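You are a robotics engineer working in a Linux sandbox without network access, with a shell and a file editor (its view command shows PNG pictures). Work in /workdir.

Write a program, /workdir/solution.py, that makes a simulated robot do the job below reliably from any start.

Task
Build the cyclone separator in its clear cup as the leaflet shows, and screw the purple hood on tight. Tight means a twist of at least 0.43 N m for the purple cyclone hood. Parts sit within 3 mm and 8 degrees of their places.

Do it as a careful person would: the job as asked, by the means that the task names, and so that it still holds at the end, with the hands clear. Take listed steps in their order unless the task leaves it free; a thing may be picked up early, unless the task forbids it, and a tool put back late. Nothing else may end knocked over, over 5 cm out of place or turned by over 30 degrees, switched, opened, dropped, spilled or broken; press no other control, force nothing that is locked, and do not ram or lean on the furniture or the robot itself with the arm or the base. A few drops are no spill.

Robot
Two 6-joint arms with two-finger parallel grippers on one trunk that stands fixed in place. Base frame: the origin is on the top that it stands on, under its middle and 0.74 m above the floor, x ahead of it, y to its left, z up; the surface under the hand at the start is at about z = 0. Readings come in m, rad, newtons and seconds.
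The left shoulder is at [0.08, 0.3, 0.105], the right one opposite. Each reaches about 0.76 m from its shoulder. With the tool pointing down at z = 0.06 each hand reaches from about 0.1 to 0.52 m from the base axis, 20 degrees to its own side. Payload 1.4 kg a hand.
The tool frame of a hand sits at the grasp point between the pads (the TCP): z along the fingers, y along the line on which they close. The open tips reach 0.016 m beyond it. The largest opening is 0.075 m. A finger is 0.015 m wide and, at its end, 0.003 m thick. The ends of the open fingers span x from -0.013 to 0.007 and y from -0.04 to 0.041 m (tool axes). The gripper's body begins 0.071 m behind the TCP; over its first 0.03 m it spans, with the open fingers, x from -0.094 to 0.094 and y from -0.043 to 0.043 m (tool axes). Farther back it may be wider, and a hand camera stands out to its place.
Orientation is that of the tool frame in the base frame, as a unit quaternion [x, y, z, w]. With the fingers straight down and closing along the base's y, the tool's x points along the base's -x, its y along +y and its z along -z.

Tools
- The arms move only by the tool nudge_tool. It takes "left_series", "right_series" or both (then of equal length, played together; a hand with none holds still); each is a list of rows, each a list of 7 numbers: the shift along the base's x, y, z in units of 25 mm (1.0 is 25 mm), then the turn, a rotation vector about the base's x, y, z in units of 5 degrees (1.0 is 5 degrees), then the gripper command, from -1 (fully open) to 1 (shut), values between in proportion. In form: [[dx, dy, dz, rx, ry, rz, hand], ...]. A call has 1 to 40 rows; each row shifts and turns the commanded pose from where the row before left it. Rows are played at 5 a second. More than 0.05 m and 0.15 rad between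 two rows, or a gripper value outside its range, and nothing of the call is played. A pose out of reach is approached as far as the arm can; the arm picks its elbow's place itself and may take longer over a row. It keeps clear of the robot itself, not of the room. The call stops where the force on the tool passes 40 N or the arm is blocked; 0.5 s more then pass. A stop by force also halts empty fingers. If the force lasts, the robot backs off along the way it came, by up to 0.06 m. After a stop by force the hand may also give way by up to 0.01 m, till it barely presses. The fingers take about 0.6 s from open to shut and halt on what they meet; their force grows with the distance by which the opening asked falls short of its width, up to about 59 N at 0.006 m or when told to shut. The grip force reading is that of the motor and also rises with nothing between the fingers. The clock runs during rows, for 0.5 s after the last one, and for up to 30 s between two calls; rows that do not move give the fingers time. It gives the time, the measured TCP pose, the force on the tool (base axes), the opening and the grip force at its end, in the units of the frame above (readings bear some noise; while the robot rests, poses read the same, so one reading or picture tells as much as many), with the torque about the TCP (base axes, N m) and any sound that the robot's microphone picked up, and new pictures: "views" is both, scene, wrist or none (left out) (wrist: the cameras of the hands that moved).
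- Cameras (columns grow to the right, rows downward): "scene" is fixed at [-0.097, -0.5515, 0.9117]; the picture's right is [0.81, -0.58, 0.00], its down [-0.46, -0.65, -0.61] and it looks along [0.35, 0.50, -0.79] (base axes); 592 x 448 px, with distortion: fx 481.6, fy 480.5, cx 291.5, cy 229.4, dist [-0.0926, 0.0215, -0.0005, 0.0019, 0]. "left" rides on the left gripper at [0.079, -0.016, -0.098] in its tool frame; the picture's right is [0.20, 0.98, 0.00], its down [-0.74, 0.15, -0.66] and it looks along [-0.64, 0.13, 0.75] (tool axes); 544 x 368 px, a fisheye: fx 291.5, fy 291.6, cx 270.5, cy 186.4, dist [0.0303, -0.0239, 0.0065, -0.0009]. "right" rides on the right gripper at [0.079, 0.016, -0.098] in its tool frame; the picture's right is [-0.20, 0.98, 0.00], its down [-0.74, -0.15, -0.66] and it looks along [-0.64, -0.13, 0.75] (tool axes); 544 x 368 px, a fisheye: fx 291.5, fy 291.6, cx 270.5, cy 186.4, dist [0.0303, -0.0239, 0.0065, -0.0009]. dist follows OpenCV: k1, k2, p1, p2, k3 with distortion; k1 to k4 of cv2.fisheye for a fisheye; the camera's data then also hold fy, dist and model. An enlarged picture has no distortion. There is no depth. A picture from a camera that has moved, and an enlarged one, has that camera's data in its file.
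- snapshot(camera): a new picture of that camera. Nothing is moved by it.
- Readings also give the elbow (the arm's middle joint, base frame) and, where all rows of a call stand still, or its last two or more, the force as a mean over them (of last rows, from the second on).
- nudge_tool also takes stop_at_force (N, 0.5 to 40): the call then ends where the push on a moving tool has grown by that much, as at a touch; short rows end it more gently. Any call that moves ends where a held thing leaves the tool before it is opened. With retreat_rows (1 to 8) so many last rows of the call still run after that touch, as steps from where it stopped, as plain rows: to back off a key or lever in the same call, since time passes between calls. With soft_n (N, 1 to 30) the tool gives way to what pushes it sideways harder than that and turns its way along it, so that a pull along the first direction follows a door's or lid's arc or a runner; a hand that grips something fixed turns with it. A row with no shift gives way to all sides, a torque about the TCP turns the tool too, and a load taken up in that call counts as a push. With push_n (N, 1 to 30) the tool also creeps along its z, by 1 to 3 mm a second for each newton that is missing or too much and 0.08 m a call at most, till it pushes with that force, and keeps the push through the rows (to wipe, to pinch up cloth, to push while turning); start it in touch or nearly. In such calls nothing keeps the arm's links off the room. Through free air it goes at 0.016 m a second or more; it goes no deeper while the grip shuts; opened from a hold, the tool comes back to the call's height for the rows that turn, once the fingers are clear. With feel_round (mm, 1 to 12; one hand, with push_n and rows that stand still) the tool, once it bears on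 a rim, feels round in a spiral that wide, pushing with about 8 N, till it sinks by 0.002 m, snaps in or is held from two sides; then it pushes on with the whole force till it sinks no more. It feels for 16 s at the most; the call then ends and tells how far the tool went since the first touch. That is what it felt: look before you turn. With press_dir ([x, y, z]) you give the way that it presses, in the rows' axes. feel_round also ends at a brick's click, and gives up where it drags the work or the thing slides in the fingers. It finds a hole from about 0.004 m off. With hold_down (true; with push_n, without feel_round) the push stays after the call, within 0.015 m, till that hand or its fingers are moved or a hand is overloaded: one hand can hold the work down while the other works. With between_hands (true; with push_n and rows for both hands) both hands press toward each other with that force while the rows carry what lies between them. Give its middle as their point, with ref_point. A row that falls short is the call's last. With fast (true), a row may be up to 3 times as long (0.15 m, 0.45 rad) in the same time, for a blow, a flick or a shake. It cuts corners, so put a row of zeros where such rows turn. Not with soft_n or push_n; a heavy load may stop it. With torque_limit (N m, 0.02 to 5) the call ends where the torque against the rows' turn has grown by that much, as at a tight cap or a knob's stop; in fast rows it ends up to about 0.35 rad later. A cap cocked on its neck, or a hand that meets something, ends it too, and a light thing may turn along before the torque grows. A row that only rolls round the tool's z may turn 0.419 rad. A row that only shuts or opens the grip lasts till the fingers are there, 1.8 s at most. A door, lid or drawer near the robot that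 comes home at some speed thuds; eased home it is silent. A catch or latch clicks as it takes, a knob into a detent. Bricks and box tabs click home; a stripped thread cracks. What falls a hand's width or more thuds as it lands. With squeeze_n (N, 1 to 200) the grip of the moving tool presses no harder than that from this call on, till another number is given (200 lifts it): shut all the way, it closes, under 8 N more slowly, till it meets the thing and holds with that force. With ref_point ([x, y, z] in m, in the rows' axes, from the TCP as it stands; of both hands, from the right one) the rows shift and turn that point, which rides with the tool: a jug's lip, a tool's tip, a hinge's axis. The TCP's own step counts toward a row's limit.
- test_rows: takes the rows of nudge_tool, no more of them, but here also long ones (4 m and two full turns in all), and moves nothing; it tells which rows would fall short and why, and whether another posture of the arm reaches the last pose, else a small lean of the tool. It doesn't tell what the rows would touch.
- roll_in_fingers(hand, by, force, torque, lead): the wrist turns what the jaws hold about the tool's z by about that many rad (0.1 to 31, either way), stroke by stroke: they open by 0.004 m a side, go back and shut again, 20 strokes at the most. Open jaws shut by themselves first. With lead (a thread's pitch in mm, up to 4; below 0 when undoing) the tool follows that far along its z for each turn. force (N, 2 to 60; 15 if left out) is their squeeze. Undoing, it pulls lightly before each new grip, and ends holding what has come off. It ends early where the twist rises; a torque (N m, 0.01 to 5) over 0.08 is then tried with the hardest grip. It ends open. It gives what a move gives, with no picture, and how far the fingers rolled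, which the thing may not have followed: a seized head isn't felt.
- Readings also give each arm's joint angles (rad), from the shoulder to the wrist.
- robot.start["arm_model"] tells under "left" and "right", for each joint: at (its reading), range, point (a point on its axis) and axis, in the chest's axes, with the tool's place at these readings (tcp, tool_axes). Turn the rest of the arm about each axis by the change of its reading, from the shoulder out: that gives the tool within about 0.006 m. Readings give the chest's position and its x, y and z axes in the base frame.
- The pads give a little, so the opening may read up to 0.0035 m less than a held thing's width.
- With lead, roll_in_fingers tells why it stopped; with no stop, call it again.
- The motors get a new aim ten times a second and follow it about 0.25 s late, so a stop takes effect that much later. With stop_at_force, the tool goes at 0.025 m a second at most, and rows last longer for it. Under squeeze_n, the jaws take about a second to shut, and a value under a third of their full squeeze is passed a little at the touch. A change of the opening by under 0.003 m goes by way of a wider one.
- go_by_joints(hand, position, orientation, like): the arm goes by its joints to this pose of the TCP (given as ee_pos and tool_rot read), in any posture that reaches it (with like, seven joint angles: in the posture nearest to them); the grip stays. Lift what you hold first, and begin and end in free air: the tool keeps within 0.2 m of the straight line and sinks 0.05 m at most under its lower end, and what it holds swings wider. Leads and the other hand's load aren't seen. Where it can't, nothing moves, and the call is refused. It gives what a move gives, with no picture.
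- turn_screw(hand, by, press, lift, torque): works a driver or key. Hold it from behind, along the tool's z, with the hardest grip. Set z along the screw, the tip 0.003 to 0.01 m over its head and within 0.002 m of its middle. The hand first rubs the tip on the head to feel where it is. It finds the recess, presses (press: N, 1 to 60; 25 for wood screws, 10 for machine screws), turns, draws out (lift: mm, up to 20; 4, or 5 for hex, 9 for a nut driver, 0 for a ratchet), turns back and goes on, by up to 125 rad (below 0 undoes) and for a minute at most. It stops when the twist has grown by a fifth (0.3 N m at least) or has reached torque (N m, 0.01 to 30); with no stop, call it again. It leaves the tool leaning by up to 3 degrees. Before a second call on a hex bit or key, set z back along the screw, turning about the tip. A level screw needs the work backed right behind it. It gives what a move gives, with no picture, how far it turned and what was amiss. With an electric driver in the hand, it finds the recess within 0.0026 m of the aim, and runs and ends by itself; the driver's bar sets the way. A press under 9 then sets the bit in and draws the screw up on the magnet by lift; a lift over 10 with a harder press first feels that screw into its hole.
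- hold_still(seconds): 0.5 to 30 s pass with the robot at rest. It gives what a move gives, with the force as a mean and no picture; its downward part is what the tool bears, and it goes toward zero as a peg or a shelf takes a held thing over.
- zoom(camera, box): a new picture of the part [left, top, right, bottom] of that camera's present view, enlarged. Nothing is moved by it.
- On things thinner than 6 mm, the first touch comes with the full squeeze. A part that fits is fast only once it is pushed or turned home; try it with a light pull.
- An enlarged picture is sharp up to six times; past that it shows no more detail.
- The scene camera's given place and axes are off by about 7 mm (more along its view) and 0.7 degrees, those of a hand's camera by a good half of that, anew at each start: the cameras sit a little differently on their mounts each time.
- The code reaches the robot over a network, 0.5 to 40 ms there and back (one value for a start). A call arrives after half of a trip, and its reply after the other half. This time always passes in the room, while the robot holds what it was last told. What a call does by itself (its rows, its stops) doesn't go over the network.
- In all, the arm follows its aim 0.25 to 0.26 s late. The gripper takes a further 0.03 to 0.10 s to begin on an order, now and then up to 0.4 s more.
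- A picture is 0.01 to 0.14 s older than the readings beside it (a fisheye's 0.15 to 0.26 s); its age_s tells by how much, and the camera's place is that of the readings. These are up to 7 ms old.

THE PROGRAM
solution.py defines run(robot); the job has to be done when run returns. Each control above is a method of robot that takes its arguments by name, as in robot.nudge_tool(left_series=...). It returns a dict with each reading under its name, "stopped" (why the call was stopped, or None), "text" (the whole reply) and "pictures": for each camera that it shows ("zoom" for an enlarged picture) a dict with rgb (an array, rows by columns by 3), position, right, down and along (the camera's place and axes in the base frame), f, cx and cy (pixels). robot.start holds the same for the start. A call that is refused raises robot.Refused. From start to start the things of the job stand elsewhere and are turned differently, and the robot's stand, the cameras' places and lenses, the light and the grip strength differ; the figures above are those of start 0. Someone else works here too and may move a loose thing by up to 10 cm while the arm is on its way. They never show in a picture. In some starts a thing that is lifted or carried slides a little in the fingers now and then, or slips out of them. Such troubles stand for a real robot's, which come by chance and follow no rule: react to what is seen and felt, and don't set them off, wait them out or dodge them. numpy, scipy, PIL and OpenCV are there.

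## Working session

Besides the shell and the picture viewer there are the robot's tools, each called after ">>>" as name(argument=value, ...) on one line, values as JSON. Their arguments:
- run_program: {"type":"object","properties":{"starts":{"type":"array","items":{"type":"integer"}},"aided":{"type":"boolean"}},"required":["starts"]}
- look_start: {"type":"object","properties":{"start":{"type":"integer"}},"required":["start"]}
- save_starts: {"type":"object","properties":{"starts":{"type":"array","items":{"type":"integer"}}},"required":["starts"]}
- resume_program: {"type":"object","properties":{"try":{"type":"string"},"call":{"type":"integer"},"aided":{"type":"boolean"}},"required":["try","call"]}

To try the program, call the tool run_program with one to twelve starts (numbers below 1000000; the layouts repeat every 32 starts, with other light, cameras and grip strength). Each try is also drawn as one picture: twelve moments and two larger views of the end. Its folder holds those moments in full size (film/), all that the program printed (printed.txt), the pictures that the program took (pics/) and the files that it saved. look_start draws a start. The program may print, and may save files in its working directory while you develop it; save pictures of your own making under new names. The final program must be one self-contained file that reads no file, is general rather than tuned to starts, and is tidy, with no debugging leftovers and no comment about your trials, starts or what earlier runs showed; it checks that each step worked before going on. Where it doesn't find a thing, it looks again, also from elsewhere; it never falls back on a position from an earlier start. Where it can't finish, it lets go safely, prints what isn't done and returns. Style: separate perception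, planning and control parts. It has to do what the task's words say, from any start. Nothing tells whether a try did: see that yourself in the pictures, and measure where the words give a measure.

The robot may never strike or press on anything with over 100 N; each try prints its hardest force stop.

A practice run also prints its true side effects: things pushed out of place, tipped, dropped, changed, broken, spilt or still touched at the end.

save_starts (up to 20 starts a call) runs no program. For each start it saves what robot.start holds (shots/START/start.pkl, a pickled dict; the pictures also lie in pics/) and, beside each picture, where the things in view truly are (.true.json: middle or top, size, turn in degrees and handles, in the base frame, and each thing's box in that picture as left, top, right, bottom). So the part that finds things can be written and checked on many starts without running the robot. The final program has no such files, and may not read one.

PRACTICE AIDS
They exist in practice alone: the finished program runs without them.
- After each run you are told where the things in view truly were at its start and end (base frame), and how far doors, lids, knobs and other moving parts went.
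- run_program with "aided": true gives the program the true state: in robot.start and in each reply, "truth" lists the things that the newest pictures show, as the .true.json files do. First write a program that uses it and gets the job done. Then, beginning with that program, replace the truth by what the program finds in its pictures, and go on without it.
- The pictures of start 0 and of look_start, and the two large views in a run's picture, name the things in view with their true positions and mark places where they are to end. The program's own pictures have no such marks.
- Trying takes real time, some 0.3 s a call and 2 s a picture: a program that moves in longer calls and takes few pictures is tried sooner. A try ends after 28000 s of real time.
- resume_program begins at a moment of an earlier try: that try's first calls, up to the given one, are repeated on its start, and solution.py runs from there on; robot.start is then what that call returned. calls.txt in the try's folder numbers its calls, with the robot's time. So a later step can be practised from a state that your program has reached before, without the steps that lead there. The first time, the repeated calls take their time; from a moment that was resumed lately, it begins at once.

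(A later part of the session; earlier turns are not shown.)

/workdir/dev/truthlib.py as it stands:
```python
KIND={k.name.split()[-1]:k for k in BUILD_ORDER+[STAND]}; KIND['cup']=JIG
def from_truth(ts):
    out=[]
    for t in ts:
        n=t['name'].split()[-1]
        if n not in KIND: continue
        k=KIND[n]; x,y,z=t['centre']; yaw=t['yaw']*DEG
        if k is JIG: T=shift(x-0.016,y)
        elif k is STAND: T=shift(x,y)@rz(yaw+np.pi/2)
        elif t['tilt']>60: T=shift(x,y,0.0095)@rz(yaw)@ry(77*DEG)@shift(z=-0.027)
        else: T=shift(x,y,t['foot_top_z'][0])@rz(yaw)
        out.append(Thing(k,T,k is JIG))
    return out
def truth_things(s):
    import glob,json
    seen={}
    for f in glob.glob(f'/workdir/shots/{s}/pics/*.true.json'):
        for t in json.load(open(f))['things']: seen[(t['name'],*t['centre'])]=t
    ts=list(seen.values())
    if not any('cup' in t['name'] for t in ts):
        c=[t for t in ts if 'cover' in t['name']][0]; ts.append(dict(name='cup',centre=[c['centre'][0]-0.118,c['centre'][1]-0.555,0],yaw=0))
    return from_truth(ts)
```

```bash
cd /workdir; cat src/f_scouting.py
```

```text
# =============================================================================
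# The job: what is known of the bench
# =============================================================================

SEARCH_ORDER = [STAND, HOOD, SKIRT, DISC, CONE, DECK, SHROUD, CARTRIDGE, TUBE]
BEFORE_THE_ROBOT = ((0.3, 0.0), 0.2, 0.5)
CUP_RADIUS = 0.061


def distance_on_table(points, things):
    return np.min([thing.distance(points * (1, 1, 0) + (0, 0, 0.008)) for thing in things], 0)


class Bench:
    """The things that have been found, and the spots where parts may go."""

    def __init__(self):
        self.things, self.jig = [], None
        self.lost = {}          # by kind, the part that went missing last, as it was then
        self.robot_base = np.eye(4)

    @property
    def surroundings(self):
        fixtures = [Thing(MAST, self.robot_base)]
        fixtures += [Thing(ARM_FOOT, self.robot_base @ shift(*BASE * (1, side, 0)))
                     for side in SIDE.values()]
        if self.jig:
            fixtures += [Thing(zone, self.jig.pose) for zone in (LEAFLET_ZONE, NEIGHBOUR_ZONES)]
        return fixtures

    @property
    def known(self):
        return self.things + self.surroundings

    @property
    def obstacles(self):
        return self.known + self.sought

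    @property
    def sought(self):
        """The lost parts that have not been found again."""
        return [self.lost[kind] for kind in self.missing() if kind in self.lost]

    @property
    def region(self):
        """The centre and half sizes of the area in which parts may lie."""
        return (0.3, place(self.jig.pose)[1]), 0.32, 0.46

    @property
    def assembly(self):
        """The jig and the parts that are built in, from the bottom up."""
        return [thing for thing in self.things if thing.fixed]

    @property
    def to_do(self):
        return BUILD_ORDER[len(self.assembly[1:]):]

    def loose(self, kind):
        return [thing for thing in self.things if thing.kind is kind and not thing.fixed]

    def but(self, thing):
        return [other for other in self.things if other is not thing]

    def over_cup(self, thing):
        return norm((thing.middle - place(self.jig.pose))[:2]) < CUP_RADIUS

    def missing(self):
        """How many of each kind have not been found."""
        lacking = {kind: max(1, BUILD_ORDER.count(kind)) - sum(t.kind is kind for t in self.things)
                   for kind in SEARCH_ORDER}
        return {kind: count for kind, count in lacking.items() if count > 0}

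    def lose(self, thing):
        self.things, self.lost[thing.kind] = self.but(thing), thing

    def hiding_places(self):
        """Points at which the missing things may be, and how likely each is."""
        table = table_points(*self.region, 0.025) + (0, 0, 0.02)
        table = table[distance_on_table(table, self.known) > 0.005]
        points, weights = [table], [np.full(len(table), 1 / len(table))]
        top = self.assembly[-1].hull[:, 2].max()
        for last in self.sought:
            near = np.exp(-(norm((table - last.middle)[:, :2], axis=1) / 0.12) ** 2) + 1e-9
            points += [table, circle(HOLE_CIRCLE, 8, top + 0.005) + place(self.jig.pose)]
            weights += [3 * near / near.sum(), np.full(8, 2 if self.over_cup(last) else 0.1)]
        return np.vstack(points), np.concatenate(weights)

    def seats(self, kind):
        """The places in the assembly that are open to a part of this kind."""
        decks = [thing.pose for thing in self.assembly if thing.kind is DECK]
        yaw = heading(decks[0]) if decks else heading(self.jig.pose) + np.pi / 2
        axis = shift(*place(decks[0] if kind is CONE else self.jig.pose)[:2], kind.seat * MM)
        holes = circle(HOLE_CIRCLE, 6) if kind is CONE else np.zeros((1, 3))
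        taken = [place(thing.pose) for thing in self.assembly if thing.kind is kind]
        return [Spot(pose, (kind.entry - kind.seat) * MM, (kind.clear - kind.seat) * MM, True,
                     kind.period) for pose in axis @ rz(yaw) @ shift(*holes.T)
                if all(norm(place(pose) - other) > 0.015 for other in taken)]

    def stopovers(self, thing, pose):
        """Spots near the pose where the part may be put down, to be gripped anew."""
        kind = thing.kind
        points = table_points((0.32, place(self.jig.pose)[1]), 0.2, 0.36, 0.04)
        room = distance_on_table(points, self.but(thing) + self.surroundings)
        points = points[room > kind.shape.size + 0.025]
        points = points[np.argsort(norm(points - place(pose), axis=1))]
        spots = [Spot(shift(*point)) for point in points[::len(points) // 12 + 1]]
        if kind is CONE:
            spots = [Spot(stand.pose @ shift(x * MM, y * MM, 0.010), 0.030, 0.048)
                     for stand in self.loose(STAND) for x, y, _, _ in STAND_HOLES]
            spots = [spot for spot in spots if all(
                norm(place(spot.pose) - place(cone.pose)) > 0.015 for cone in self.loose(CONE))]
        if kind.lying and tilt(pose) > 45 * DEG:
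            spots += [Spot(lying) for point in points[:32:8]
                      for lying in resting_poses(kind, point, True)[::3]]
        return spots


# =============================================================================
# The job: taking pictures
# =============================================================================

class Eyes:
    """Takes pictures, and knows where their cameras were and what the robot covers."""

    def __init__(self, link, arms, bench):
        self.link, self.arms, self.bench = link, arms, bench
        self.first_pictures = link.readings["pictures"]
        self.scene_pose = reported_pose(self.first_pictures["scene"])
        self.table_tints = {}

    def pose(self, camera):
        arm = self.arms.get(camera)
        return arm.model.camera(arm.joints) if arm else self.scene_pose

    def view(self, camera, picture):
        covers = [moved_balls(self.bench.robot_base, balls) for balls in MAST_COVERS]
        for name, arm in self.arms.items():
            margin = 0.008 if name != camera else 0.004 if arm.calibration.tcp is None else 0.0005
            groups = arm_covers(arm.model, arm.joints, arm.width, margin)
            covers += groups[:-1] if name == camera else groups
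        view = View(picture, self.pose(camera), covers)
        view.table_tint = self.table_tints.get(camera)
        return view

    def wide(self, camera):
        view = self.view(camera, self.link.call("snapshot", camera=camera)["pictures"][camera])
        tint = view.measure_table(table_points(*BEFORE_THE_ROBOT, 0.012))
        if tint is not None:
            view.table_tint = self.table_tints[camera] = tint
        return view

    def zoom(self, camera, box):
        return self.view(camera, self.link.call("zoom", camera=camera, box=box)["pictures"]["zoom"])

    def close(self, camera, points):
        """An enlarged view of the points."""
        lens = Lens(self.first_pictures[camera])
        return self.zoom(camera, lens.box_round(apply(inv(self.pose(camera)), points), 75))

    def tiles(self, region):
        """Enlarged views of the scene camera that together show the region."""
        whole = View(self.first_pictures["scene"], self.scene_pose, [])
        points = table_points(*region, 0.02) + (0, 0, 0.025)
        pixels = whole.project(points[whole.shows(points)])
        if not len(pixels):
            return []
        picture = np.array([whole.lens.width, whole.lens.height])
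        size = picture * np.clip(whole.scale(points.mean(0)) / 1000, 1 / 6, 1)
        low = np.minimum(pixels.min(0) - 0.05 * size, picture - size).clip(0)
        high = np.minimum(pixels.max(0) - 0.95 * size, picture - size).clip(low)
        counts = np.ceil((high - low) / (0.9 * size)).astype(int) + 1
        corners = np.c_[tuple(grid(*map(np.linspace, low, high, counts)))]
        return [self.zoom("scene", [int(value) for value in (*corner, *(corner + size))])
                for corner in corners
                if (np.abs(pixels - corner - size / 2) < 0.45 * size).all(1).sum() > 10]

    def scene_past(self, arm, joints):
        """What the scene camera would show with the arm in that posture."""
        return View(self.first_pictures["scene"], self.scene_pose,
                    arm_covers(arm.model, joints, FULL_OPENING, 0))

    def would_show(self, arm, postures, points):
        """Which points the hand camera would show well, from each posture."""
        covers = arm_covers(arm.model, arm.joints, FULL_OPENING, 0.006)[4:-1]
        now = View(self.first_pictures[arm.name], self.pose(arm.name), covers)
        alike = apply(now.pose @ inv(arm.model.camera(postures)), points)
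        return now.shows(alike) & now.lens.inside(now.project(alike), 25) & (now.scale(alike) > 600)


# =============================================================================
# The job: finding the things and keeping track of them
# =============================================================================

class Scout:
    """Looks for things with all three cameras, and checks on them as the work goes on."""

    def __init__(self, arms, bench, eyes, mover):
        self.arms, self.bench, self.eyes, self.mover = arms, bench, eyes, mover

    def survey(self):
        self.find_jig()
        views = self.eyes.tiles(self.bench.region)
        for arm in sorted(self.arms.values(),
                          key=lambda arm: -norm(arm.model.foot - self.bench.jig.middle)):
            views += self.calibrate(arm)
        ready = [arm for arm in self.arms.values() if arm.calibration.done]
        if not ready:
            raise Trouble("no hand camera could make out the jig")
        drift = [place(arm.model.tool(arm.home) - forward(arm.side, arm.home)) for arm in ready]
        self.bench.robot_base = shift(*np.mean(drift, 0)[:2])
        self.search(views)

    def find_jig(self):
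        """Finds the jig, from which all places are then counted."""
        points = table_points(*BEFORE_THE_ROBOT, 0.02)
        hidden = {name: np.ones(len(points)) for name in self.arms}
        for _ in range(4):
            for name, arm in self.arms.items():
                postures = parkings(arm.side)
                covered = np.array([~self.eyes.scene_past(arm, joints).shows(points)
                                    for joints in postures])
                best = (covered @ hidden[name] + 0.01 * hidden[name].sum() * np.arange(4)).argmin()
                hidden[name] *= 1 + 9 * covered[best]
                arm.parking = postures[best]
                self.mover.park(arm)
            self.eyes.wide("scene")
            views = self.eyes.tiles(BEFORE_THE_ROBOT)
            for jig in find(views, JIG, 1, BEFORE_THE_ROBOT, [], SURE - 0.1):
                jig = Thing(JIG, levelled(jig.pose), fixed=True)
                view = self.eyes.close("scene", jig.hull)
                pose, fit = measure_camera(view, jig, 0.5, SCENE_CAMERA_DOUBT)
                if fit.support > SURE - 0.1:
                    self.eyes.scene_pose, self.bench.jig, self.bench.things = pose, jig, [jig]
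                    return
        raise Trouble("the jig with the cup was not found")

    def calibrate(self, arm, wanted=6):
        """Sights the jig from several postures; gives the wide views that were taken."""
        jig, calibration = self.bench.jig, arm.calibration
        postures = lookouts(self.mover.space(arm, high=True), 6000)
        shown = self.eyes.would_show(arm, postures, apply(jig.pose, JIG.dabs)).mean(1)
        postures, shown, views = postures[shown > 0.65], shown[shown > 0.65], []
        for _ in range(min(2 * wanted, len(postures))):
            away = norm(place(arm.model.camera(postures)) - jig.middle, axis=1)
            worth = (calibration.gain(postures) + 8 * shown - 10 * away
                     - 0.5 * np.abs(postures - arm.joints).max(1))
            shown[worth.argmax()] = -np.inf
            try:
                self.mover.travel(arm, postures[worth.argmax()], FULL_OPENING)
            except Trouble:
                continue
            views += self.sight_jig(arm)
            if len(views) == wanted:
                break
        if calibration.done:
            calibration.tcp = measure_tcp(views, arm.model.nominal_mount)
            calibration.solve()
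        return views

    def sight_jig(self, arm):
        jig, calibration = self.bench.jig, arm.calibration
        wide = self.eyes.wide(arm.name)
        for doubt in sorted({np.clip(3 * calibration.doubt(arm.joints), 2, 9), 9}):
            pose, fit = measure_camera(wide, jig, doubt, HAND_CAMERA_DOUBT)
            if fit.support > SURE - 0.1:
                close = self.eyes.close(arm.name, apply(wide.pose @ inv(pose), jig.hull))
                close.pose = pose
                wide.pose, fit = measure_camera(close, jig, 0.5, HAND_CAMERA_DOUBT)
                if fit.support > SURE - 0.05:
                    calibration.add(arm.joints, wide.pose, fit.information)
                    return [wide]
        return []

    def search(self, views, looks=8):
        """Finds the missing things, looking with the hands where the views show nothing."""
        bench, arm, seen = self.bench, None, []
        points, weights = bench.hiding_places()
        for look in range(looks + 1):
            seen += views
            self.find_on_table(views, doubted=bench.lost)
            for lost in bench.sought if arm else ():
                self.find_off_table(arm, lost, seen)
            if not bench.missing() or not looks:
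                return
            if look < looks:
                for view in views:
                    weights[view.unhidden(points, bench.things) & (points[:, 2] < 0.05)] *= 0.2
                arm, shown = self.look_at(points, weights, seen)
                weights[shown] *= 0.5
                views = [self.eyes.wide(arm.name)]
        self.find_on_table(seen)

    def find_on_table(self, views, doubted=()):
        """Adds missing things that the views show; doubted kinds have to show clearly."""
        for kind, count in self.bench.missing().items():
            self.bench.things += find(views, kind, count, self.bench.region, self.bench.known,
                                      SURE + 0.1 if kind in doubted else SURE - 0.1)

    def find_off_table(self, arm, lost, views):
        """Looks for a lost part in its seats, and on or against other things."""
        bench, kind = self.bench, lost.kind
        for seat in bench.seats(kind) if kind in bench.to_do[:1] else ():
            if views[-1].shows(place(seat.above(seat.entry))):
                found = self.inspect(arm, Thing(kind, seat.pose), seat)
                if found:
                    return bench.things.append(found)
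        peaks = peaks_on_perches(views, kind, perches(kind, lost.middle, bench.things), bench.things)
        for middle in itertools.islice(peaks, 3):
            if views[-1].shows(middle):
                view = self.eyes.close(arm.name, middle + (kind.shape.size + 0.015) * SIX_WAYS)
                found = find_fallen(view, kind, middle, bench.things)
                if found:
                    return bench.things.append(found)

    def look_at(self, points, weights, earlier):
        """Brings a hand camera near the weighted points from a new side; the arm and its points."""
        options = []
        for name in self.mover.spaces():
            arm = self.arms[name]
            postures = lookouts(self.mover.space(arm, high=True))
            shown = self.eyes.would_show(arm, postures, points)
            eyes = place(arm.model.camera(postures))
            rays = eyes[:, None] - points
            worth = (shown * rays[..., 2] / (rays ** 2).sum(-1)) @ weights
            for view in earlier:
                worth *= np.minimum(norm(eyes - place(view.pose), axis=1) / 0.2, 1)
            worth *= 1.5 if arm is self.mover.active else 1
            options += [(worth[i], arm, postures[i], shown[i]) for i in np.argsort(-worth)[:6]]
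        for _, arm, posture, shown in sorted(options, key=lambda option: -option[0]):
            with suppress(Trouble):
                self.mover.travel(arm, posture, FULL_OPENING)
                return arm, shown
        raise Trouble("neither hand can look round")

    def follow_moves(self, views):
        """Finds loose things again that the views no longer show at their places."""
        for thing in self.bench.things:
            others = self.bench.but(thing)
            if not thing.fixed and has_left(views, thing, others):
                for moved in find(views, thing.kind, 1, (thing.middle, 0.12, 0.12),
                                  others + self.bench.surroundings, SURE - 0.1):
                    thing.pose = moved.pose

    def update(self, kind):
        """Brings the bench up to date before a part of this kind is fetched."""
        views = self.eyes.tiles(self.bench.region)
        self.follow_moves(views)
        if self.bench.missing():
            if self.mover.active:
                views.append(self.eyes.wide(self.mover.active.name))
            urgent = kind in self.bench.missing() and (
                kind in self.bench.lost or not self.bench.loose(kind))
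            self.search(views, looks=8 if urgent else 0)

    def confirm(self, arm, thing):
        """Measures a part that the hand is about to grip; Trouble if it has been moved."""
        others, expected = self.bench.but(thing), thing.at(thing.pose)
        self.eyes.wide(arm.name)
        view = self.eyes.close(arm.name, np.vstack([thing.hull + 0.012, thing.hull - 0.012]))
        fit = measure_loose(view, thing, others)
        if fit.support < SURE or has_left([view], thing.at(fit.pose), others):
            self.bench.lose(thing)
            raise Trouble("it is no longer where it was seen")
        thing.pose = fit.pose
        if max(norm(thing.middle - expected.middle), norm(place(thing.pose - expected.pose))) > 0.012:
            raise Trouble("it has been moved")

    def check_grip(self, arm):
        """Measures how the part sits in the fingers."""
        if not arm.holds(arm.load.thing.kind):
            raise Trouble("it has slipped from the fingers")
        view = self.eyes.close(arm.name, arm.held.hull)
        fit = measure_held(view, arm.held, self.bench.but(arm.load.thing), arm.tool)
        if fit.support > SURE - 0.1:
            arm.load.pose = inv(arm.tool) @ fit.pose

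    def apparent(self, arm, spot, part):
        """The spot's pose as the hand camera sees it past the part, and the view that shows it."""
        if not spot.final:
            return spot.pose, self.eyes.close(arm.name, part.hull)
        assembly = self.bench.assembly
        view = self.eyes.close(arm.name, np.vstack([part.hull, *(t.hull for t in assembly[-7:])]))
        loose = [thing for thing in self.bench.but(arm.load and arm.load.thing) if not thing.fixed]
        target = measure_assembly(view, assembly, [part, *loose]).motion @ spot.pose
        # Where the seat does not centre the part, the arm's own reckoning counts as much.
        return line(spot.pose, target, 3)[1] if part.kind.floats else target, view

    def inspect(self, arm, part, spot):
        """Looks for the part at a spot; gives it as it is found there, fixed if it sits well."""
        kind, others = part.kind, self.bench.things
        target, view = self.apparent(arm, spot, part)
        spin = rz(spin_to(spot.pose, part.pose, spot.period))
        fit = measure_seated(view, part.at(target @ spin), others)
        if credibility(view, kind, fit, others) < SURE - 0.05:
            return None
        found, wanted = Thing(kind, spot.pose @ inv(target) @ fit.pose), part.at(spot.pose @ spin)
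        miss, (aside, askew) = found.middle - wanted.middle, (4, 6) if kind is CONE else (3, 3)
        if (spot.final and norm(miss[:2]) < aside * MM and miss[2] < 3.5 * MM
                and tilt(found.pose) < askew * DEG):
            pose = wanted.pose if kind is CONE else levelled(found.pose, place(spot.pose)[2])
            return Thing(kind, pose, fixed=True)
        return found
```

```bash
cd /workdir; python3 dev/digest.py 30.137 | cut -c1-220 | tail -70; cat dev/wrap.py; cat dev/drop.py
```

```text
980.1 DROP cone f0.77 from [-26 -5 178] -> cone [-31 -14 112] tilt 68;
980.1 PRINT The yellow cyclone cone: dropped on purpose.
990.3 == look_at 4s real 2227 right camera [218 -258 267]
 |a.46 |s.23(#395 mv[4.4, 2.4, -0.7, 2.2, -2.4, 0.0] err[33.4 -15.1 -0.1]) 241 -49 95 |a.48 |s.28(#397 mv[-0.9, -4.4, -1.2, -4.6, -1.4, -0.0] err[-2.1 31.1 -17.7]) 211 -99 112 |a.48 |s.26(#399 mv[0.6, 4.1, -1.1, 4.3, 2.4
990.3 #400 find_fallen v300 4.7s yellow cyclone cone near [205 -109 115] -> err[-0.3 0.0 1.1] tilt 67.9/68 true[211 -99 112]
990.3 CONE r c10.0 p-25 |l.81 |h.70 |h.70 |a.55 |T z-0.7 |a.51 |s.85 211 -68 95
1030.7 PRINT The yellow cyclone cone: it is not seen to sit right.
1044.0 == look_at 5s real 2312 right camera [118 -91 207]
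 |a.52 |s.42(#417 mv[-2.4, 2.0, 1.0, 1.3, 4.5, -0.0] err[-1.8 35.1 1.2]) 273 -101 95 |a.58 |s.77 211 -68 95
1044.0 CONE r c7.2 p35 |l.72 |h.70 |h.67 |a.52 |T z-1.1 |a.53 |s.71 209 -101 95
1073.6 CONE r c8.8 p5^^^^
1073.6 CONE r c8.9 p5^^^^
1073.6 CONE r c9.5 p5^^^^
1073.6 CONE r c10.0 p5^^^^
1073.6 CONE r c11.0 p5^^^^
1073.6 CONE r c14.3 p5^^^^
1073.6 CONE r c16.4 p25^^^^
1073.6 CONE r c17.4 p25^^^^
1073.6 CONE r c19.9 p5^^^^
1073.6 CONE r c22.8 p-15^^^^
1073.6 CONE r c23.6 p30^^^^
1073.6 CONE r c24.4 p-20^^^^
1073.6 CONE r c25.3 p-20^^^^
1073.6 CONE r c26.4 p-20^^^^
1073.6 CONE r c26.8 p30^^^^
1073.6 CONE r c29.3 p-20^^^^
1073.6 CONE r c30.9 p-20^^^^
1073.6 CONE r c32.0 p-20^^^^
1073.6 CONE r c13.7 p-40 STOPOVER^^^^
1073.6 CONE r c14.0 p-40 STOPOVER^^^^
1073.6 CONE r c37.9 p10^^^^
1073.6 CONE r c38.4 p-20^^^^
1073.6 CONE r c39.6 p5^^^^
1073.6 CONE r c40.2 p30^^^^
1073.6 CONE r c41.5 p30^^^^
1073.6 CONE r c41.7 p25^^^^
1073.6 CONE r c22.1 p-35 STOPOVER^^^^
1073.6 CONE r c26.9 p-45 STOPOVER^^^^
1073.6 CONE r c32.2 p-20 STOPOVER^^^^
1073.6 CONE r c32.4 p-40 STOPOVER^^^^
1073.6 CONE r c37.9 p-25 STOPOVER^^^^
1073.6 CONE r c38.2 p25 STOPOVER^^^^
1073.6 PRINT The yellow cyclone cone: neither hand can get at it.
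1113.9 CONE r c38.6 p-35 STOPOVER^^^
1113.9 CONE r cinf p5
1113.9 PRINT The yellow cyclone cone: neither hand can get at it.
1123.3 CONE r cinf p5
1123.3 PRINT The yellow cyclone cone: neither hand can get at it.
1130.5 CONE r cinf p5
1130.5 PRINT The yellow cyclone cone: neither hand can get at it.
1136.3 CONE r cinf p5
1136.3 PRINT The yellow cyclone cone: neither hand can get at it.
1142.0 CONE r cinf p5
1142.0 PRINT The yellow cyclone cone: neither hand can get at it.
1147.5 CONE r cinf p5
1147.5 PRINT The yellow cyclone cone: neither hand can get at it.
1152.9 CONE r cinf p5
1152.9 PRINT The yellow cyclone cone: neither hand can get at it.
1158.7 CONE r cinf p5
1158.7 PRINT The yellow cyclone cone: neither hand can get at it.
1164.7 CONE r cinf p5
1164.7 PRINT The yellow cyclone cone: neither hand can get at it.
1170.3 CONE r cinf p5
1170.3 PRINT The yellow cyclone cone: neither hand can get at it.
1176.4 CONE r cinf p5
1176.4 PRINT The yellow cyclone cone: neither hand can get at it.
1182.4 PRINT Stopped: too many attempts with the yellow cyclone cone have failed. Not done: the yellow cyclone cone, the blue vortex disc, the small pleated cartridge, the purple cyclone hood, screwing the hood tight.
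1186.2 END real 2619
1186.2 END maxrss MB 324 cpu 655
Mz 0 


# ============================ development logging ============================
import pickle,io,os,time,traceback,builtins
class DEV:
    log=[]; views=[]; truth=[]; job=None; t0=time.time(); notes=[]; moves=[]
def note(*a):
    s='%6.1f '%(DEV.job.arms['left'].link.readings['clock'] if DEV.job else 0)+' '.join(str(x) for x in a)
    with open('notes.txt','a') as f: f.write(s+'\n')
def print(*a):
    note('PRINT',*a); builtins.print(*a)
class _P(pickle.Pickler):
    def persistent_id(s,o):
        if isinstance(o,Kind): return ('kind',o.name)
        if isinstance(o,View) and hasattr(o,'num'): return ('view',o.num,o.pose.tolist(),None if o.table_tint is None else list(o.table_tint))
        if isinstance(o,Thing): return ('thing',o.kind.name,o.pose.tolist(),o.fixed)
        if isinstance(o,Fit): return ('fit',o.pose.tolist(),o.motion.tolist(),float(o.support),o.count,o.information.tolist())
def _dump(o):
    b=io.BytesIO(); _P(b).dump(o); return b.getvalue()
def _append(name,o):
    with open(name,'ab') as f: pickle.dump(o,f)
def _r(v,k=1): return '['+' '.join('%.*f'%(k,x) for x in np.ravel(v))+']'
def _true_pose(t):
    n=t['name'].split()[-1]; k=KIND.get(n)
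    if k is None or 'centre' not in t: return None
    return k,np.array(t['centre']),t
def _vs_truth(thing):
    j=DEV.job.bench.jig
    if j is None or DEV.true_jig is None: return ''
    W=DEV.true_jig@inv(j.pose); m=apply(W,thing.middle[None])[0]
    c=[x for x in map(_true_pose,DEV.truth) if x and x[0] is thing.kind]
    if not c: return 'no truth'
    k,p,t=min(c,key=lambda x:norm(x[1]-m))
    s='err%s tilt %.1f/%s'%(_r((m-p)*1000),tilt(thing.pose)/DEG,t['tilt'])
    if k.period: s+=' yaw %.1f'%(wrap(heading(W@thing.pose)-t['yaw']*DEG-(np.pi/2 if k is STAND else 0),k.period)/DEG)
    return s+' true%s'%_r(p*1000,0)
DEV.true_jig=None
KIND={k.name.split()[-1]:k for k in BUILD_ORDER+[STAND]}
_call=Link.call
def _logged_call(self,control,**a):
    r=_call(self,control,**a)
    if r.get('truth'):
        DEV.truth=r['truth']
        for t in r['truth']:
            if t['name'].endswith('cup') and DEV.true_jig is None: DEV.true_jig=shift(t['centre'][0]-0.016,t['centre'][1])
    if control=='test_rows' and 'every row is in reach' not in r['text']: note('  test_rows:',r['text'][:260].replace('\n',' '))
    if control=='nudge_tool':
        extra=[l for l in r['text'].split('\n') if not l.startswith(('left','right','chest','clock','truth','head'))]
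        if extra: note('  >>',str(extra)[:300])
    return r
Link.call=_logged_call
_view=Eyes.view
def _logged_view(self,camera,picture):
    v=_view(self,camera,picture); v.num=len(DEV.views); DEV.views.append(None)
    os.makedirs('dbg',exist_ok=True); cv2.imwrite('dbg/%03d.png'%v.num,picture['rgb'][...,::-1],[cv2.IMWRITE_PNG_COMPRESSION,1]); cv2.imwrite('dbg/%03dc.png'%v.num,v.covered)
    _append('views.pkl',dict(num=v.num,camera=camera,meta={k:x for k,x in picture.items() if k!='rgb'},truth=DEV.truth,pose=v.pose,clock=self.link.readings['clock'],
        arms={h:dict(joints=a.joints,readout=a.readout,trend=a.trend,errors=a.model.errors,mount=a.model.nominal_mount,width=a.width,force=a.read('ft_force')) for h,a in self.arms.items()}))
    return v
Eyes.view=_logged_view
def _wrap(name):
    f=globals()[name]
    def g(*a):
        blob=_dump(a); t=time.process_time(); r=f(*a); t=time.process_time()-t
        n=len(DEV.log); DEV.log.append(None); j=DEV.job.bench.jig
        _append('log.pkl',dict(n=n,name=name,args=blob,result=_dump(r),jig=None if j is None else j.pose,true_jig=DEV.true_jig))
        vs=a[0] if isinstance(a[0],list) else [a[0]]; tag='#%d %s v%s %.1fs'%(n,name,vs[-1].num if vs else None,t)
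        if name=='find': note(tag,a[1].name,len(r),'of',a[2],'least %.2f'%a[5],*[_r(x.middle*1000,0)+(_vs_truth(x) if DEV.job.bench.lost else '') for x in r])
        elif name=='find_fallen': note(tag,a[1].name,'near',_r(a[2]*1000,0),'->',r and _vs_truth(r))
        elif name=='has_left':
            if r: note(tag,a[1].kind.name,'LEFT')
        elif name=='measure_camera': note(tag,'reach %.1f sup %.2f n %d'%(a[2],r[1].support,r[1].count),_r(mmdeg(gap(r[0],a[0].pose))))
        elif name=='measure_tcp': note(tag,None if r is None else _r((r-place(inv(a[1])))*1000))
        elif name=='measure_assembly': note(tag,'sup %.2f n %d'%(r.support,r.count),'top moves',_r((a[1][-1].at(r.motion@a[1][-1].pose).middle-a[1][-1].middle)*1000),_r(mmdeg(gap(r.motion,np.eye(4)))[3:]))
        else: note(tag,a[1].kind.name.split()[-1],'sup %.2f n %d'%(r.support,r.count),'moved',_r(mmdeg(gap(r.pose,a[1].pose))),_vs_truth(a[1].at(r.pose)))
        return r
    globals()[name]=g
def mmdeg(v): return np.asarray(v)*np.repeat([1000,1/DEG],3)
for _n in 'find find_fallen has_left measure_camera measure_tcp measure_assembly measure_loose measure_held measure_seated'.split(): _wrap(_n)
_follow=Arm.follow
def _logged_follow(self,corners,speed,touching=False):
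    q0,a0,t0,l0=self.readout,self.aim,self.trend.copy(),self.lags.copy()
    try: _follow(self,corners,speed,touching)
    finally:
        T=self.model.tool(np.array(corners[-1]))
        _append('moves.pkl',dict(arm=self.name,q0=q0,aim0=a0,trend0=t0,lags=l0,corners=np.array(corners),speed=speed,touching=touching,q=self.readout,aim=self.aim,trend=self.trend,load=self.load.thing.kind.name if self.load else None))
        note('   %s v%.2f%s at'%(self.name[0],speed,'T' if touching else ''),_r(place(self.tool)*1000,0),'err',_r(mmdeg(gap(self.tool,T))),'F',_r(self.read('ft_force'),0),'Mz %.2f'%self.read('moment')[2],'w %.1f'%(self.width*1000))
Arm.follow=_logged_follow
def _trace(cls,name,after=None):
    f=getattr(cls,name)
    def g(self,*a):
        t=time.time(); r=f(self,*a); note('== %s %.0fs real %.0f'%(name,time.time()-t,time.time()-DEV.t0),after(self,a,r) if after else ''); return r
    setattr(cls,name,g)
def _move(s,a,m):
    q=s.spaces[m.hand].model.solve(m.tool)
    return 'MOVE %s %s cost %.1f pitch %.0f skew %.0f final %s'%(m.thing.kind.name.upper(),m.hand,m.cost,np.degrees(np.arctan2(-m.grip[2,0],-m.grip[2,2])),np.degrees(np.arcsin(m.grip[2,1])),m.spot.final)+_r(q/DEG,0)+' to'+_r(place(m.spot.pose)*1000,0)
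_trace(MovePlanner,'first_move',_move)
_trace(Scout,'inspect',lambda s,a,r:'None' if r is None else 'fixed %s off %s '%(r.fixed,_r((r.middle-a[1].at(a[2].pose).middle)*1000))+_vs_truth(r))
_trace(Scout,'look_at',lambda s,a,r:r[0].name+' camera '+_r(place(r[0].model.camera(r[0].joints))*1000,0))
_trace(Screwing,'tighten',lambda s,a,r:'turned %.0f last %.2f base %.2f'%(s.turned/DEG,s.moments[-1],np.median(s.moments[:12])))
_trace(Scout,'calibrate',lambda s,a,r:_r(a[0].model.errors/np.r_[[DEG]*6,[MM]*3,[DEG]*3,[MM]*3,[DEG]*3])+' resid '+' '.join('%.1f'%(norm(apply(a[0].model.camera(q)@inv(c),s.bench.jig.middle[None])[0]-s.bench.jig.middle)*1000) for q,c,_ in a[0].calibration.sightings))
def _surveyed(s,a,r):
    seen={}
    for v in _load('views.pkl'):
        for t in v['truth']: seen[(t['name'],*t['centre'])]=t
    DEV.truth=list(seen.values())
    return 'base '+_r(place(s.bench.robot_base)*1000)+(' true offset '+_r(mmdeg(gap(s.bench.jig.pose,DEV.true_jig))) if DEV.true_jig is not None else '')+''.join('\n         %s %s'%(t.kind.name.split()[-1],_vs_truth(t)) for t in s.bench.things[1:])
def _load(name):
    out=[]
    with open(name,'rb') as f:
        while True:
            try: out.append(pickle.load(f))
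            except EOFError: return out
_trace(Scout,'survey',_surveyed)
_trace(Job,'lower',lambda s,a,r:str(r)+' z %.1f'%((place(a[0].held.pose)[2]-place(a[2])[2])*1000))
_init=Job.__init__
def _job_init(self,robot): _init(self,robot); DEV.job=self
Job.__init__=_job_init
_run=run
def run(robot):
    try: _run(robot)
    except Exception: print(traceback.format_exc()[-1200:])
    note('END real %.0f'%(time.time()-DEV.t0)); builtins.print('end; to do:',len(DEV.job.bench.to_do),'tight',DEV.job.tight,'real %.0f'%(time.time()-DEV.t0))
import resource
_run2=run
def run(robot):
    _run2(robot); note('END maxrss MB',resource.getrusage(resource.RUSAGE_SELF).ru_maxrss//1024,'cpu %.0f'%time.process_time())


# ---- practice only: let parts fall on purpose, to see how they land and to try the recovery
class DROP:
    rng=np.random.default_rng(int(os.getcwd().split('start')[-1])+1000*int(os.getcwd().split('/')[-1][:3])); at=None; done=0; chance={}; default=0.3; stats_only=False; last=None
_carry=Job.carry
def _dropping_carry(self,arm,spot):
    key=len(self.bench.to_do)
    if key!=DROP.last and spot.final:
        DROP.last=key
        if DROP.rng.random()<DROP.chance.get(arm.load.thing.kind,DROP.default): DROP.at=DROP.rng.uniform(0.05,0.85)
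    try: _carry(self,arm,spot)
    finally: DROP.at=None
Job.carry=_dropping_carry
_play=Arm.play
def _dropping_play(self,aims,**o):
    if DROP.at is None or not self.load or len(aims)<4: return _play(self,aims,**o)
    f,DROP.at=DROP.at,None; k=min(max(1,int(f*len(aims))),len(aims)-1,36); batch=np.array(list(aims[:k])+[aims[min(k+i,len(aims)-1)] for i in range(3)])
    ser=self.series(batch); rows=ser[self.name+'_series']; kind=self.load.thing.kind
    for r in rows[k:]: r[6]=1-2*min(kind.width*MM+0.012,FULL_OPENING)/FULL_OPENING
    P=self.model.tool(batch[k])@self.load.pose
    self.link.call('nudge_tool',**ser); self.aim=batch[-1]; self.link.call('hold_still',seconds=2); self.set_fingers(0.0)
    seen={}
    for cam in ('scene',self.name):
        for t in self.link.call('snapshot',camera=cam).get('truth',[]): seen[(t['name'],*t['centre'])]=t
    W=DEV.true_jig@inv(DEV.job.bench.jig.pose); known=[apply(W,t.middle[None])[0] for t in DEV.job.bench.but(self.load.thing)]
    out=[t for t in seen.values() if t['name'].split()[-1] in KIND and min(norm(np.array(t['centre'])-q) for q in known)>0.012]
    rel=lambda p:_r((np.array(p)-place(DEV.true_jig))*1000,0)
    note('DROP %s f%.2f from'%(kind.name.split()[-1],f),rel(place(W@P)),'->',*['%s %s tilt %s;'%(t['name'].split()[-1],rel(t['centre']),t['tilt']) for t in out])
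    raise Trouble('dropped on purpose')
Arm.play=_dropping_play
```

```bash
cd /workdir; cat dev/lib.py; cat dev/plantest.py; cat show.py; cat notes.sh; cat build.sh
```

```text
import sys,json,glob,pickle,time,os
for f in sorted(glob.glob('/workdir/src/[a-g]*.py')): exec(compile(open(f).read(),f,'exec'))
np.set_printoptions(precision=3,suppress=True,linewidth=170)
exec(open('/workdir/dev/truthlib.py').read())
def draw(view,things,others=(),scale=1.5,col=(0,255,0),im=None,mask=True):
    if im is None:
        im=view.picture['rgb'].copy()
        if mask: im[view.covered>0]=im[view.covered>0]*0.7+np.array([70,0,0])
        im=cv2.resize(im,None,fx=scale,fy=scale,interpolation=cv2.INTER_CUBIC)
    if things:
        for u,v in Outline(view,things,others).pixels: cv2.circle(im,(int(((u+.5)*scale-.5)*16),int(((v+.5)*scale-.5)*16)),10,col,-1,cv2.LINE_AA,4)
    return im
def tile(ims,cols,path='/tmp/m.png',scale=1):
    ims=[cv2.resize(i,None,fx=scale,fy=scale,interpolation=cv2.INTER_AREA) for i in ims] if scale!=1 else ims
    h=max(i.shape[0] for i in ims); w=max(i.shape[1] for i in ims); M=np.zeros((h*((len(ims)+cols-1)//cols),w*cols,3),np.uint8)
    for k,i in enumerate(ims): M[k//cols*h:k//cols*h+i.shape[0],k%cols*w:k%cols*w+i.shape[1]]=i
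    cv2.imwrite(path,M[...,::-1])
def label(im,t): im=im.copy(); cv2.putText(im,t,(5,18),0,0.55,(0,0,0),3); cv2.putText(im,t,(5,18),0,0.55,(255,255,0),1); return im
def nominal(h):
    s=SIDE[h]; return frame([[0.2028*s,0.9792,0],[-0.7385,0.153*s,-0.657],[-0.643,0.1333*s,0.754]],(0.079,-0.016*s,-0.098))
def q6(r,h): return np.array(r[h+'_joint angles'])[[0,1,3,4,5,6]]
def mmdeg(v): return np.round(np.asarray(v)*np.repeat([1000,1/DEG],3),1)
import io
KINDS={k.name:k for k in list(globals().values()) if isinstance(k,Kind)}
def _loadall(name):
    out=[]
    if not os.path.exists(name): return out
    with open(name,'rb') as f:
        while True:
            try: out.append(pickle.load(f))
            except EOFError: return out
class Run:
    def __init__(s,n):
        n=str(n).split('.')+['*']; s.dir=sorted(glob.glob('/workdir/runs/%03d_start%s'%(int(n[0]),n[1])))[-1]; s.views=_loadall(s.dir+'/views.pkl'); s.log=_loadall(s.dir+'/log.pkl'); s.cache={}
        s.jig=next((e['jig'] for e in s.log if e['jig'] is not None),None); s.true_jig=s.log[-1]['true_jig'] if s.log else None
    @property
    def moves(s): return _loadall(s.dir+'/moves.pkl')
    def view(s,n,pose=None,tint=None):
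        m=s.views[n]; v=View(dict(m['meta'],rgb=cv2.imread(s.dir+'/dbg/%03d.png'%n)[...,::-1].copy()),m['pose'] if pose is None else np.array(pose),[])
        v.covered=cv2.imread(s.dir+'/dbg/%03dc.png'%n,0); v.table_tint=None if tint is None else np.array(tint); v.num=n; v.info=m; return v
    def un(s,blob):
        things={}
        class U(pickle.Unpickler):
            def persistent_load(u,p):
                if p[0]=='kind': return KINDS[p[1]]
                if p[0]=='view': return s.view(*p[1:])
                if p[0]=='thing': return things.setdefault(str(p),Thing(KINDS[p[1]],np.array(p[2]),p[3]))
                if p[0]=='fit': return Fit(np.array(p[1]),np.array(p[2]),p[3],p[4],np.array(p[5]))
        return U(io.BytesIO(blob)).load()
    def call(s,n): e=s.log[n]; return e['name'],s.un(e['args']),s.un(e['result'])
    def truth(s,vnum):
        "true things of a view, in the program's world"
        W=s.jig@inv(s.true_jig); return [t.at(W@t.pose) for t in from_truth(s.views[vnum]['truth'])]
    def picture(s,n,scale=1,again=False):
        name,a,r=s.call(n)
        if again: r=globals()[name](*a)
        v=a[0][-1] if isinstance(a[0],list) else a[0]
        if name=='measure_camera': v.pose=r[0]; return label(draw(v,[a[1]],scale=scale),'#%d %.2f'%(n,r[1].support))
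        if name=='measure_assembly': return label(draw(v,[t.at(r.motion@t.pose) for t in a[1]],a[2],scale=scale),'#%d %.2f'%(n,r.support))
        im=draw(v,[a[1]],a[2],scale=scale,col=(255,0,0))
        if name=='has_left': return label(im,'#%d %s'%(n,r))
        return label(draw(v,[a[1].at(r.pose)],a[2],scale=scale,im=im),'#%d %s %.2f'%(n,name[8:],r.support))
exec(open('/workdir/dev/lib.py').read())
def world(s):
    b=Bench(); b.things=truth_things(s); b.jig=[t for t in b.things if t.kind is JIG][0]
    b.things=[b.jig]+b.but(b.jig)
    if not b.loose(STAND): b.things.append(Thing(STAND,b.jig.pose@shift(-0.01,-0.195)))
    M={h:ArmModel(SIDE[h],nominal(h)) for h in SIDE}; park={h:parkings(SIDE[h])[1] for h in SIDE}
    spaces=lambda:{h:Space(M[h],b.obstacles,arm_balls(M[o],park[o])) for h,o in (('left','right'),('right','left'))}
    return b,M,park,spaces
def main(s):
    b,M,park,spaces=world(s); out='L%-2d %s'%(s,(place(b.jig.pose)[:2]*1000).round()); t0=time.time()
    for kind in BUILD_ORDER:
        if not b.loose(kind): out+=' %s:missing'%kind.name.split()[-1]; continue
        for _ in range(4):
            P=MovePlanner(spaces()); thing,seat=P.match(b.loose(kind),b.seats(kind)); m=P.first_move(thing,seat,b.stopovers(thing,thing.pose))
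            if m.cost==np.inf: out+=' %s:NONE'%kind.name.split()[-1][:4]; break
            if m.cost>3 or kind is CONE: out+=' %s%s%.0f'%('' if kind is CONE else kind.name.split()[-1][:4]+':',m.hand[0],m.cost)+('' if m.spot.final else '>')
            if m.spot.final: break
            thing.pose=m.spot.pose
        thing.pose,thing.fixed=seat.pose,True; b.things=b.but(thing)+[thing]
    h,g=screwing_stroke(spaces(),b.assembly[-1]); print(out,'screw',h,len(g),'%.0fs'%(time.time()-t0),flush=True)
if __name__=='__main__':
    for s in sys.argv[1:]: main(int(s))
import sys
exec(open('/workdir/dev/lib.py').read())
R=Run(sys.argv[1]); cols=int(sys.argv[2]); sc=float(sys.argv[3]); ims=[]
for a in sys.argv[4:]:
    if a[0]=='v': ims.append(label(draw(R.view(int(a[1:])),[],scale=sc),a))
    elif a[0]=='r': ims.append(label(draw(R.view(int(a[1:])),[],scale=sc,mask=False),a))
    elif a[0]=='a': ims.append(R.picture(int(a[1:]),sc,True))
    else: ims.append(R.picture(int(a),sc))
tile(ims,cols)
#!/bin/bash
# notes.sh RUN.START from to : all note lines between two sim times
f=$(ls -d /workdir/runs/$(printf %03d ${1%.*})_start${1#*.})/notes.txt
awk -v a=$2 -v b=$3 '$1+0>=a && $1+0<=b' $f | grep -v "head pan\|\[.stops so far" | sed 's/measure_//; s/ [0-9.]*s / /; s/ real / r/' | tr -s ' ' | cut -c1-${4:-170}
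#!/bin/bash
cd /workdir; cat src/[a-g]*.py > solution.py
if [ "$1" != final ]; then cat dev/wrap.py >> solution.py; [ -n "$2" ] && cat "$2" >> solution.py; fi
python3 -m py_compile solution.py && wc -l solution.py
```

```bash
cd /workdir; f=runs/030_start137/notes.txt; grep -n "survey" -A16 $f | cut -c1-150 | head -30; ./notes.sh 30.137 1073 1074 330 | head -24;  ./notes.sh 30.137 1073 1114 330 | grep test_rows | sed 's/^[0-9.]* //' | cut -c1-230 | sed 's/[0-9.-]\+/N/g' | sort | uniq -c | sort -rn | head
```

```text
61:  69.8 == survey 148s real 153 base [-1.2 -11.1 0.0] true offset [-0.5 -11.6 0.0 0.0 0.0 0.3]
62-         stand err[-1.3 -1.4 1.2] tilt 0.2/0 yaw -0.3 true[232 -280 20]
63-         hood err[0.1 -3.3 0.7] tilt 0.4/0 true[440 -426 53]
64-         skirt err[0.7 4.1 0.1] tilt 0.1/0 true[192 265 14]
65-         disc err[1.4 0.1 -0.2] tilt 0.1/0 yaw -0.8 true[394 -219 18]
66-         cone err[-0.1 0.1 -0.0] tilt 0.1/0 true[117 -27 27]
67-         cone err[0.7 0.2 -0.2] tilt 0.1/0 true[93 -88 27]
68-         cone err[1.1 -1.0 0.3] tilt 0.1/0 true[426 -305 27]
69-         cone err[-0.8 -2.4 0.2] tilt 0.1/0 true[168 -451 27]
70-         cone err[0.4 -2.4 -0.0] tilt 0.1/0 true[260 -437 27]
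71-         cone err[-1.4 -1.7 0.2] tilt 0.1/0 true[86 -421 27]
72-         deck err[-2.3 -4.4 -0.1] tilt 0.2/0 yaw 1.6 true[370 270 10]
73-         shroud err[-0.4 -0.6 0.6] tilt 0.3/0 true[368 81 25]
74-         cartridge err[-1.4 1.5 0.0] tilt 0.1/0 true[19 -157 15]
75-         tube err[2.0 0.2 -0.9] tilt 0.3/0 true[385 -108 34]
76-  69.8 == first_move 0s real 164 MOVE GREY DUST TUBE right cost 0.1 pitch 20 skew -0 final True[30 15 101 44 89 3] to[242 -97 14]
77-  79.6    r v0.20 at [367 -129 106] err [-1.0 -0.3 -1.0 -0.4 0.4 0.1] F [-2 -0 -1] Mz 0.00 w 70.9
1073.6 r v0.06 at [182 -131 159] err [0.5 -1.4 -1.3 -0.5 0.3 0.4] F [0 0 -0] Mz 0.01 w 33.8
1073.6 #431 assembly v328 sup 0.53 n 1658 top moves [1.0 -0.8 0.5] [-0.4 -0.2 -0.3]
1073.6 #432 seated v328 cone sup 0.71 n 154 moved [-1.3 0.8 -0.1 0.2 0.3 -0.0] err[2.2 -1.2 0.7] tilt 0.2/0 true[209 -101 95]
1073.6 == inspect r2376 fixed True off [-0.0 -0.0 0.0] err[2.6 -1.1 0.0] tilt 0.0/0 true[209 -101 95]
1073.6 == first_move r2381 MOVE YELLOW CYCLONE CONE right cost 8.8 pitch 5 skew -0 final True[-84 -29 140 65 94 38] to[271 -78 68]
1073.6 test_rows: right hand would fall short: row 26 (row 26: the arm would meet the robot's body; short by 0.018 m and 0.0 rad; no clear posture reaches the last pose from here)
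1073.6 test_rows: right hand would fall short: row 26 (row 26: the arm would meet the robot's body; short by 0.018 m and 0.0 rad; no clear posture reaches the last pose from here)
1073.6 test_rows: right hand would fall short: row 26 (row 26: the arm would meet the robot's body; short by 0.018 m and 0.0 rad; no clear posture reaches the last pose from here)
1073.6 test_rows: right hand would fall short: row 24 (row 24: the arm would meet the robot's body; short by 0.018 m and 0.0 rad; no clear posture reaches the last pose from here)
1073.6 == first_move r2382 MOVE YELLOW CYCLONE CONE right cost 8.9 pitch 5 skew -0 final True[-68 -30 141 66 86 -50] to[271 -78 68]
1073.6 test_rows: right hand would fall short: row 20 (row 20: the arm would meet the robot's body; short by 0.018 m and 0.0 rad; no clear posture reaches the last pose from here)
1073.6 test_rows: right hand would fall short: row 19 (row 19: the arm would meet the robot's body; short by 0.019 m and 0.017 rad; no clear posture reaches the last pose from here)
1073.6 test_rows: right hand would fall short: row 19 (row 19: the arm would meet the robot's body; short by 0.019 m and 0.0 rad; no clear posture reaches the last pose from here)
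1073.6 test_rows: right hand would fall short: row 19 (row 19: the arm would meet the robot's body; short by 0.018 m and 0.017 rad; no clear posture reaches the last pose from here)
1073.6 == first_move r2383 MOVE YELLOW CYCLONE CONE right cost 9.5 pitch 5 skew -0 final True[-88 -31 141 67 95 65] to[271 -78 68]
1073.6 test_rows: right hand would fall short: row 30 (row 30: the arm would meet the robot's body; short by 0.016 m and 0.0 rad; no clear posture reaches the last pose from here)
1073.6 test_rows: right hand would fall short: row 30 (row 30: the arm would meet the robot's body; short by 0.016 m and 0.0 rad; no clear posture reaches the last pose from here)
1073.6 test_rows: right hand would fall short: row 30 (row 30: the arm would meet the robot's body; short by 0.016 m and 0.0 rad; no clear posture reaches the last pose from here)
1073.6 test_rows: right hand would fall short: row 28 (row 28: the arm would meet the robot's body; short by 0.018 m and 0.0 rad; no clear posture reaches the last pose from here)
1073.6 == first_move r2384 MOVE YELLOW CYCLONE CONE right cost 10.0 pitch 5 skew 0 final True[-66 -33 142 70 85 -78] to[271 -78 68]
1073.6 test_rows: right hand would fall short: row 18 (row 18: the arm would meet the robot's body; short by 0.019 m and 0.017 rad; no clear posture reaches the last pose from here)
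1073.6 test_rows: right hand would fall short: row 19 (row 19: the arm would meet the robot's body; short by 0.019 m and 0.017 rad; no clear posture reaches the last pose from here)
1073.6 test_rows: right hand would fall short: row 18 (row 18: the arm would meet the robot's body; short by 0.019 m and 0.017 rad; no clear posture reaches the last pose from here)
1073.6 test_rows: right hand would fall short: row 18 (row 18: the arm would meet the robot's body; short by 0.019 m and 0.017 rad; no clear posture reaches the last pose from here)
     82 test_rows: right hand would fall short: row N (row N: the arm would meet the robot's body; short by N m and N rad; no clear posture reaches the last pose from here)
     33 test_rows: right hand would fall short: row N, N (row N: the arm would meet the robot's body; short by N m and N rad; no clear posture reaches the last pose from here)
      4 test_rows: right hand would fall short: row N (row N: the arm would meet the robot's body; short by N m and N rad; no clear posture reaches the last pose from here; it does with the tool turned by [N, N, N] rad 
      4 test_rows: right hand would fall short: row N (row N: the arm would meet the robot's body; short by N m and N rad; no clear posture reaches the last pose from here; it does with the tool turned by [N, N, N] ra
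      4 test_rows: right hand would fall short: row N (row N: the arm would meet the robot's body; short by N m and N rad; no clear posture reaches the last pose from here; it does with the tool turned by [N, N, N]
      2 test_rows: right hand would fall short: row N (row N: the arm would meet the robot's body; short by N m and N rad; no clear posture reaches the last pose from here; it does with the tool turned by [N, N, N] r
      2 test_rows: right hand would fall short: row N (row N: the arm would meet the robot's body; short by N m and N rad; no clear posture reaches the last pose from here; it does with the tool turned by [N, N, N] 
```

```bash
cd /workdir; ls runs | grep -E "start(41|73|105|137)$"; for r in runs/0*_start41 runs/0*_start73 runs/0*_start105; do echo $r; grep -c "test_rows" $r/notes.txt; grep "PRINT" $r/notes.txt | cut -c1-150; done; grep -c test_rows runs/029*/notes.txt runs/030*/notes.txt
```

```text
027_start73
029_start105
030_start137
runs/0*_start41
runs/027_start73
1
  88.6 PRINT grey dust tube dropped on purpose
  98.8 PRINT grey dust tube it is no longer where it was seen
 114.2 PRINT grey dust tube it is no longer where it was seen
 122.1 PRINT grey dust tube it is no longer where it was seen
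 127.7 PRINT orange dust skirt neither hand can get at it
 133.8 PRINT mesh shroud neither hand can get at it
 138.9 PRINT white cone deck it was not found
 161.2 PRINT yellow cyclone cone dropped on purpose
 196.9 PRINT yellow cyclone cone dropped on purpose
 233.1 PRINT yellow cyclone cone dropped on purpose
 263.2 PRINT yellow cyclone cone dropped on purpose
 288.3 PRINT yellow cyclone cone dropped on purpose
 302.4 PRINT yellow cyclone cone the right arm cannot get there
 323.7 PRINT blue vortex disc dropped on purpose
 332.2 PRINT small pleated cartridge the right arm was stopped: stopped in row 13 (right hand): the arm was blocked (arm near the robot's body); the c
 356.9 PRINT purple cyclone hood dropped on purpose
runs/029_start105
15
 236.4 PRINT The yellow cyclone cone: the right arm cannot get there.
 247.5 PRINT The yellow cyclone cone: the right arm cannot get there.
 259.8 PRINT The yellow cyclone cone: the right arm cannot get there.
 272.9 PRINT The yellow cyclone cone: the right arm cannot get there.
 286.8 PRINT The yellow cyclone cone: the right arm cannot get there.
 487.4 PRINT The small pleated cartridge: the right arm was stopped: stopped in row 10 (right hand): the arm was blocked (arm near the robot's body); 
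 498.8 PRINT The small pleated cartridge: no free way was found for the left arm.
 506.7 PRINT The small pleated cartridge: the right arm cannot get there.
runs/029_start100/notes.txt:4
runs/029_start103/notes.txt:0
runs/029_start104/notes.txt:0
runs/029_start105/notes.txt:15
runs/029_start107/notes.txt:8
runs/029_start108/notes.txt:0
runs/029_start110/notes.txt:0
runs/029_start111/notes.txt:5
runs/029_start96/notes.txt:0
runs/029_start97/notes.txt:3
runs/029_start98/notes.txt:4
runs/029_start99/notes.txt:4
runs/030_start128/notes.txt:12
runs/030_start129/notes.txt:0
runs/030_start130/notes.txt:0
runs/030_start131/notes.txt:4
runs/030_start132/notes.txt:4
runs/030_start133/notes.txt:4
runs/030_start134/notes.txt:8
runs/030_start137/notes.txt:151
runs/030_start138/notes.txt:0
runs/030_start140/notes.txt:0
runs/030_start141/notes.txt:0
runs/030_start143/notes.txt:53grep: runs/0*_start41/notes.txt: No such file or directory
grep: runs/0*_start41/notes.txt: No such file or directory
```

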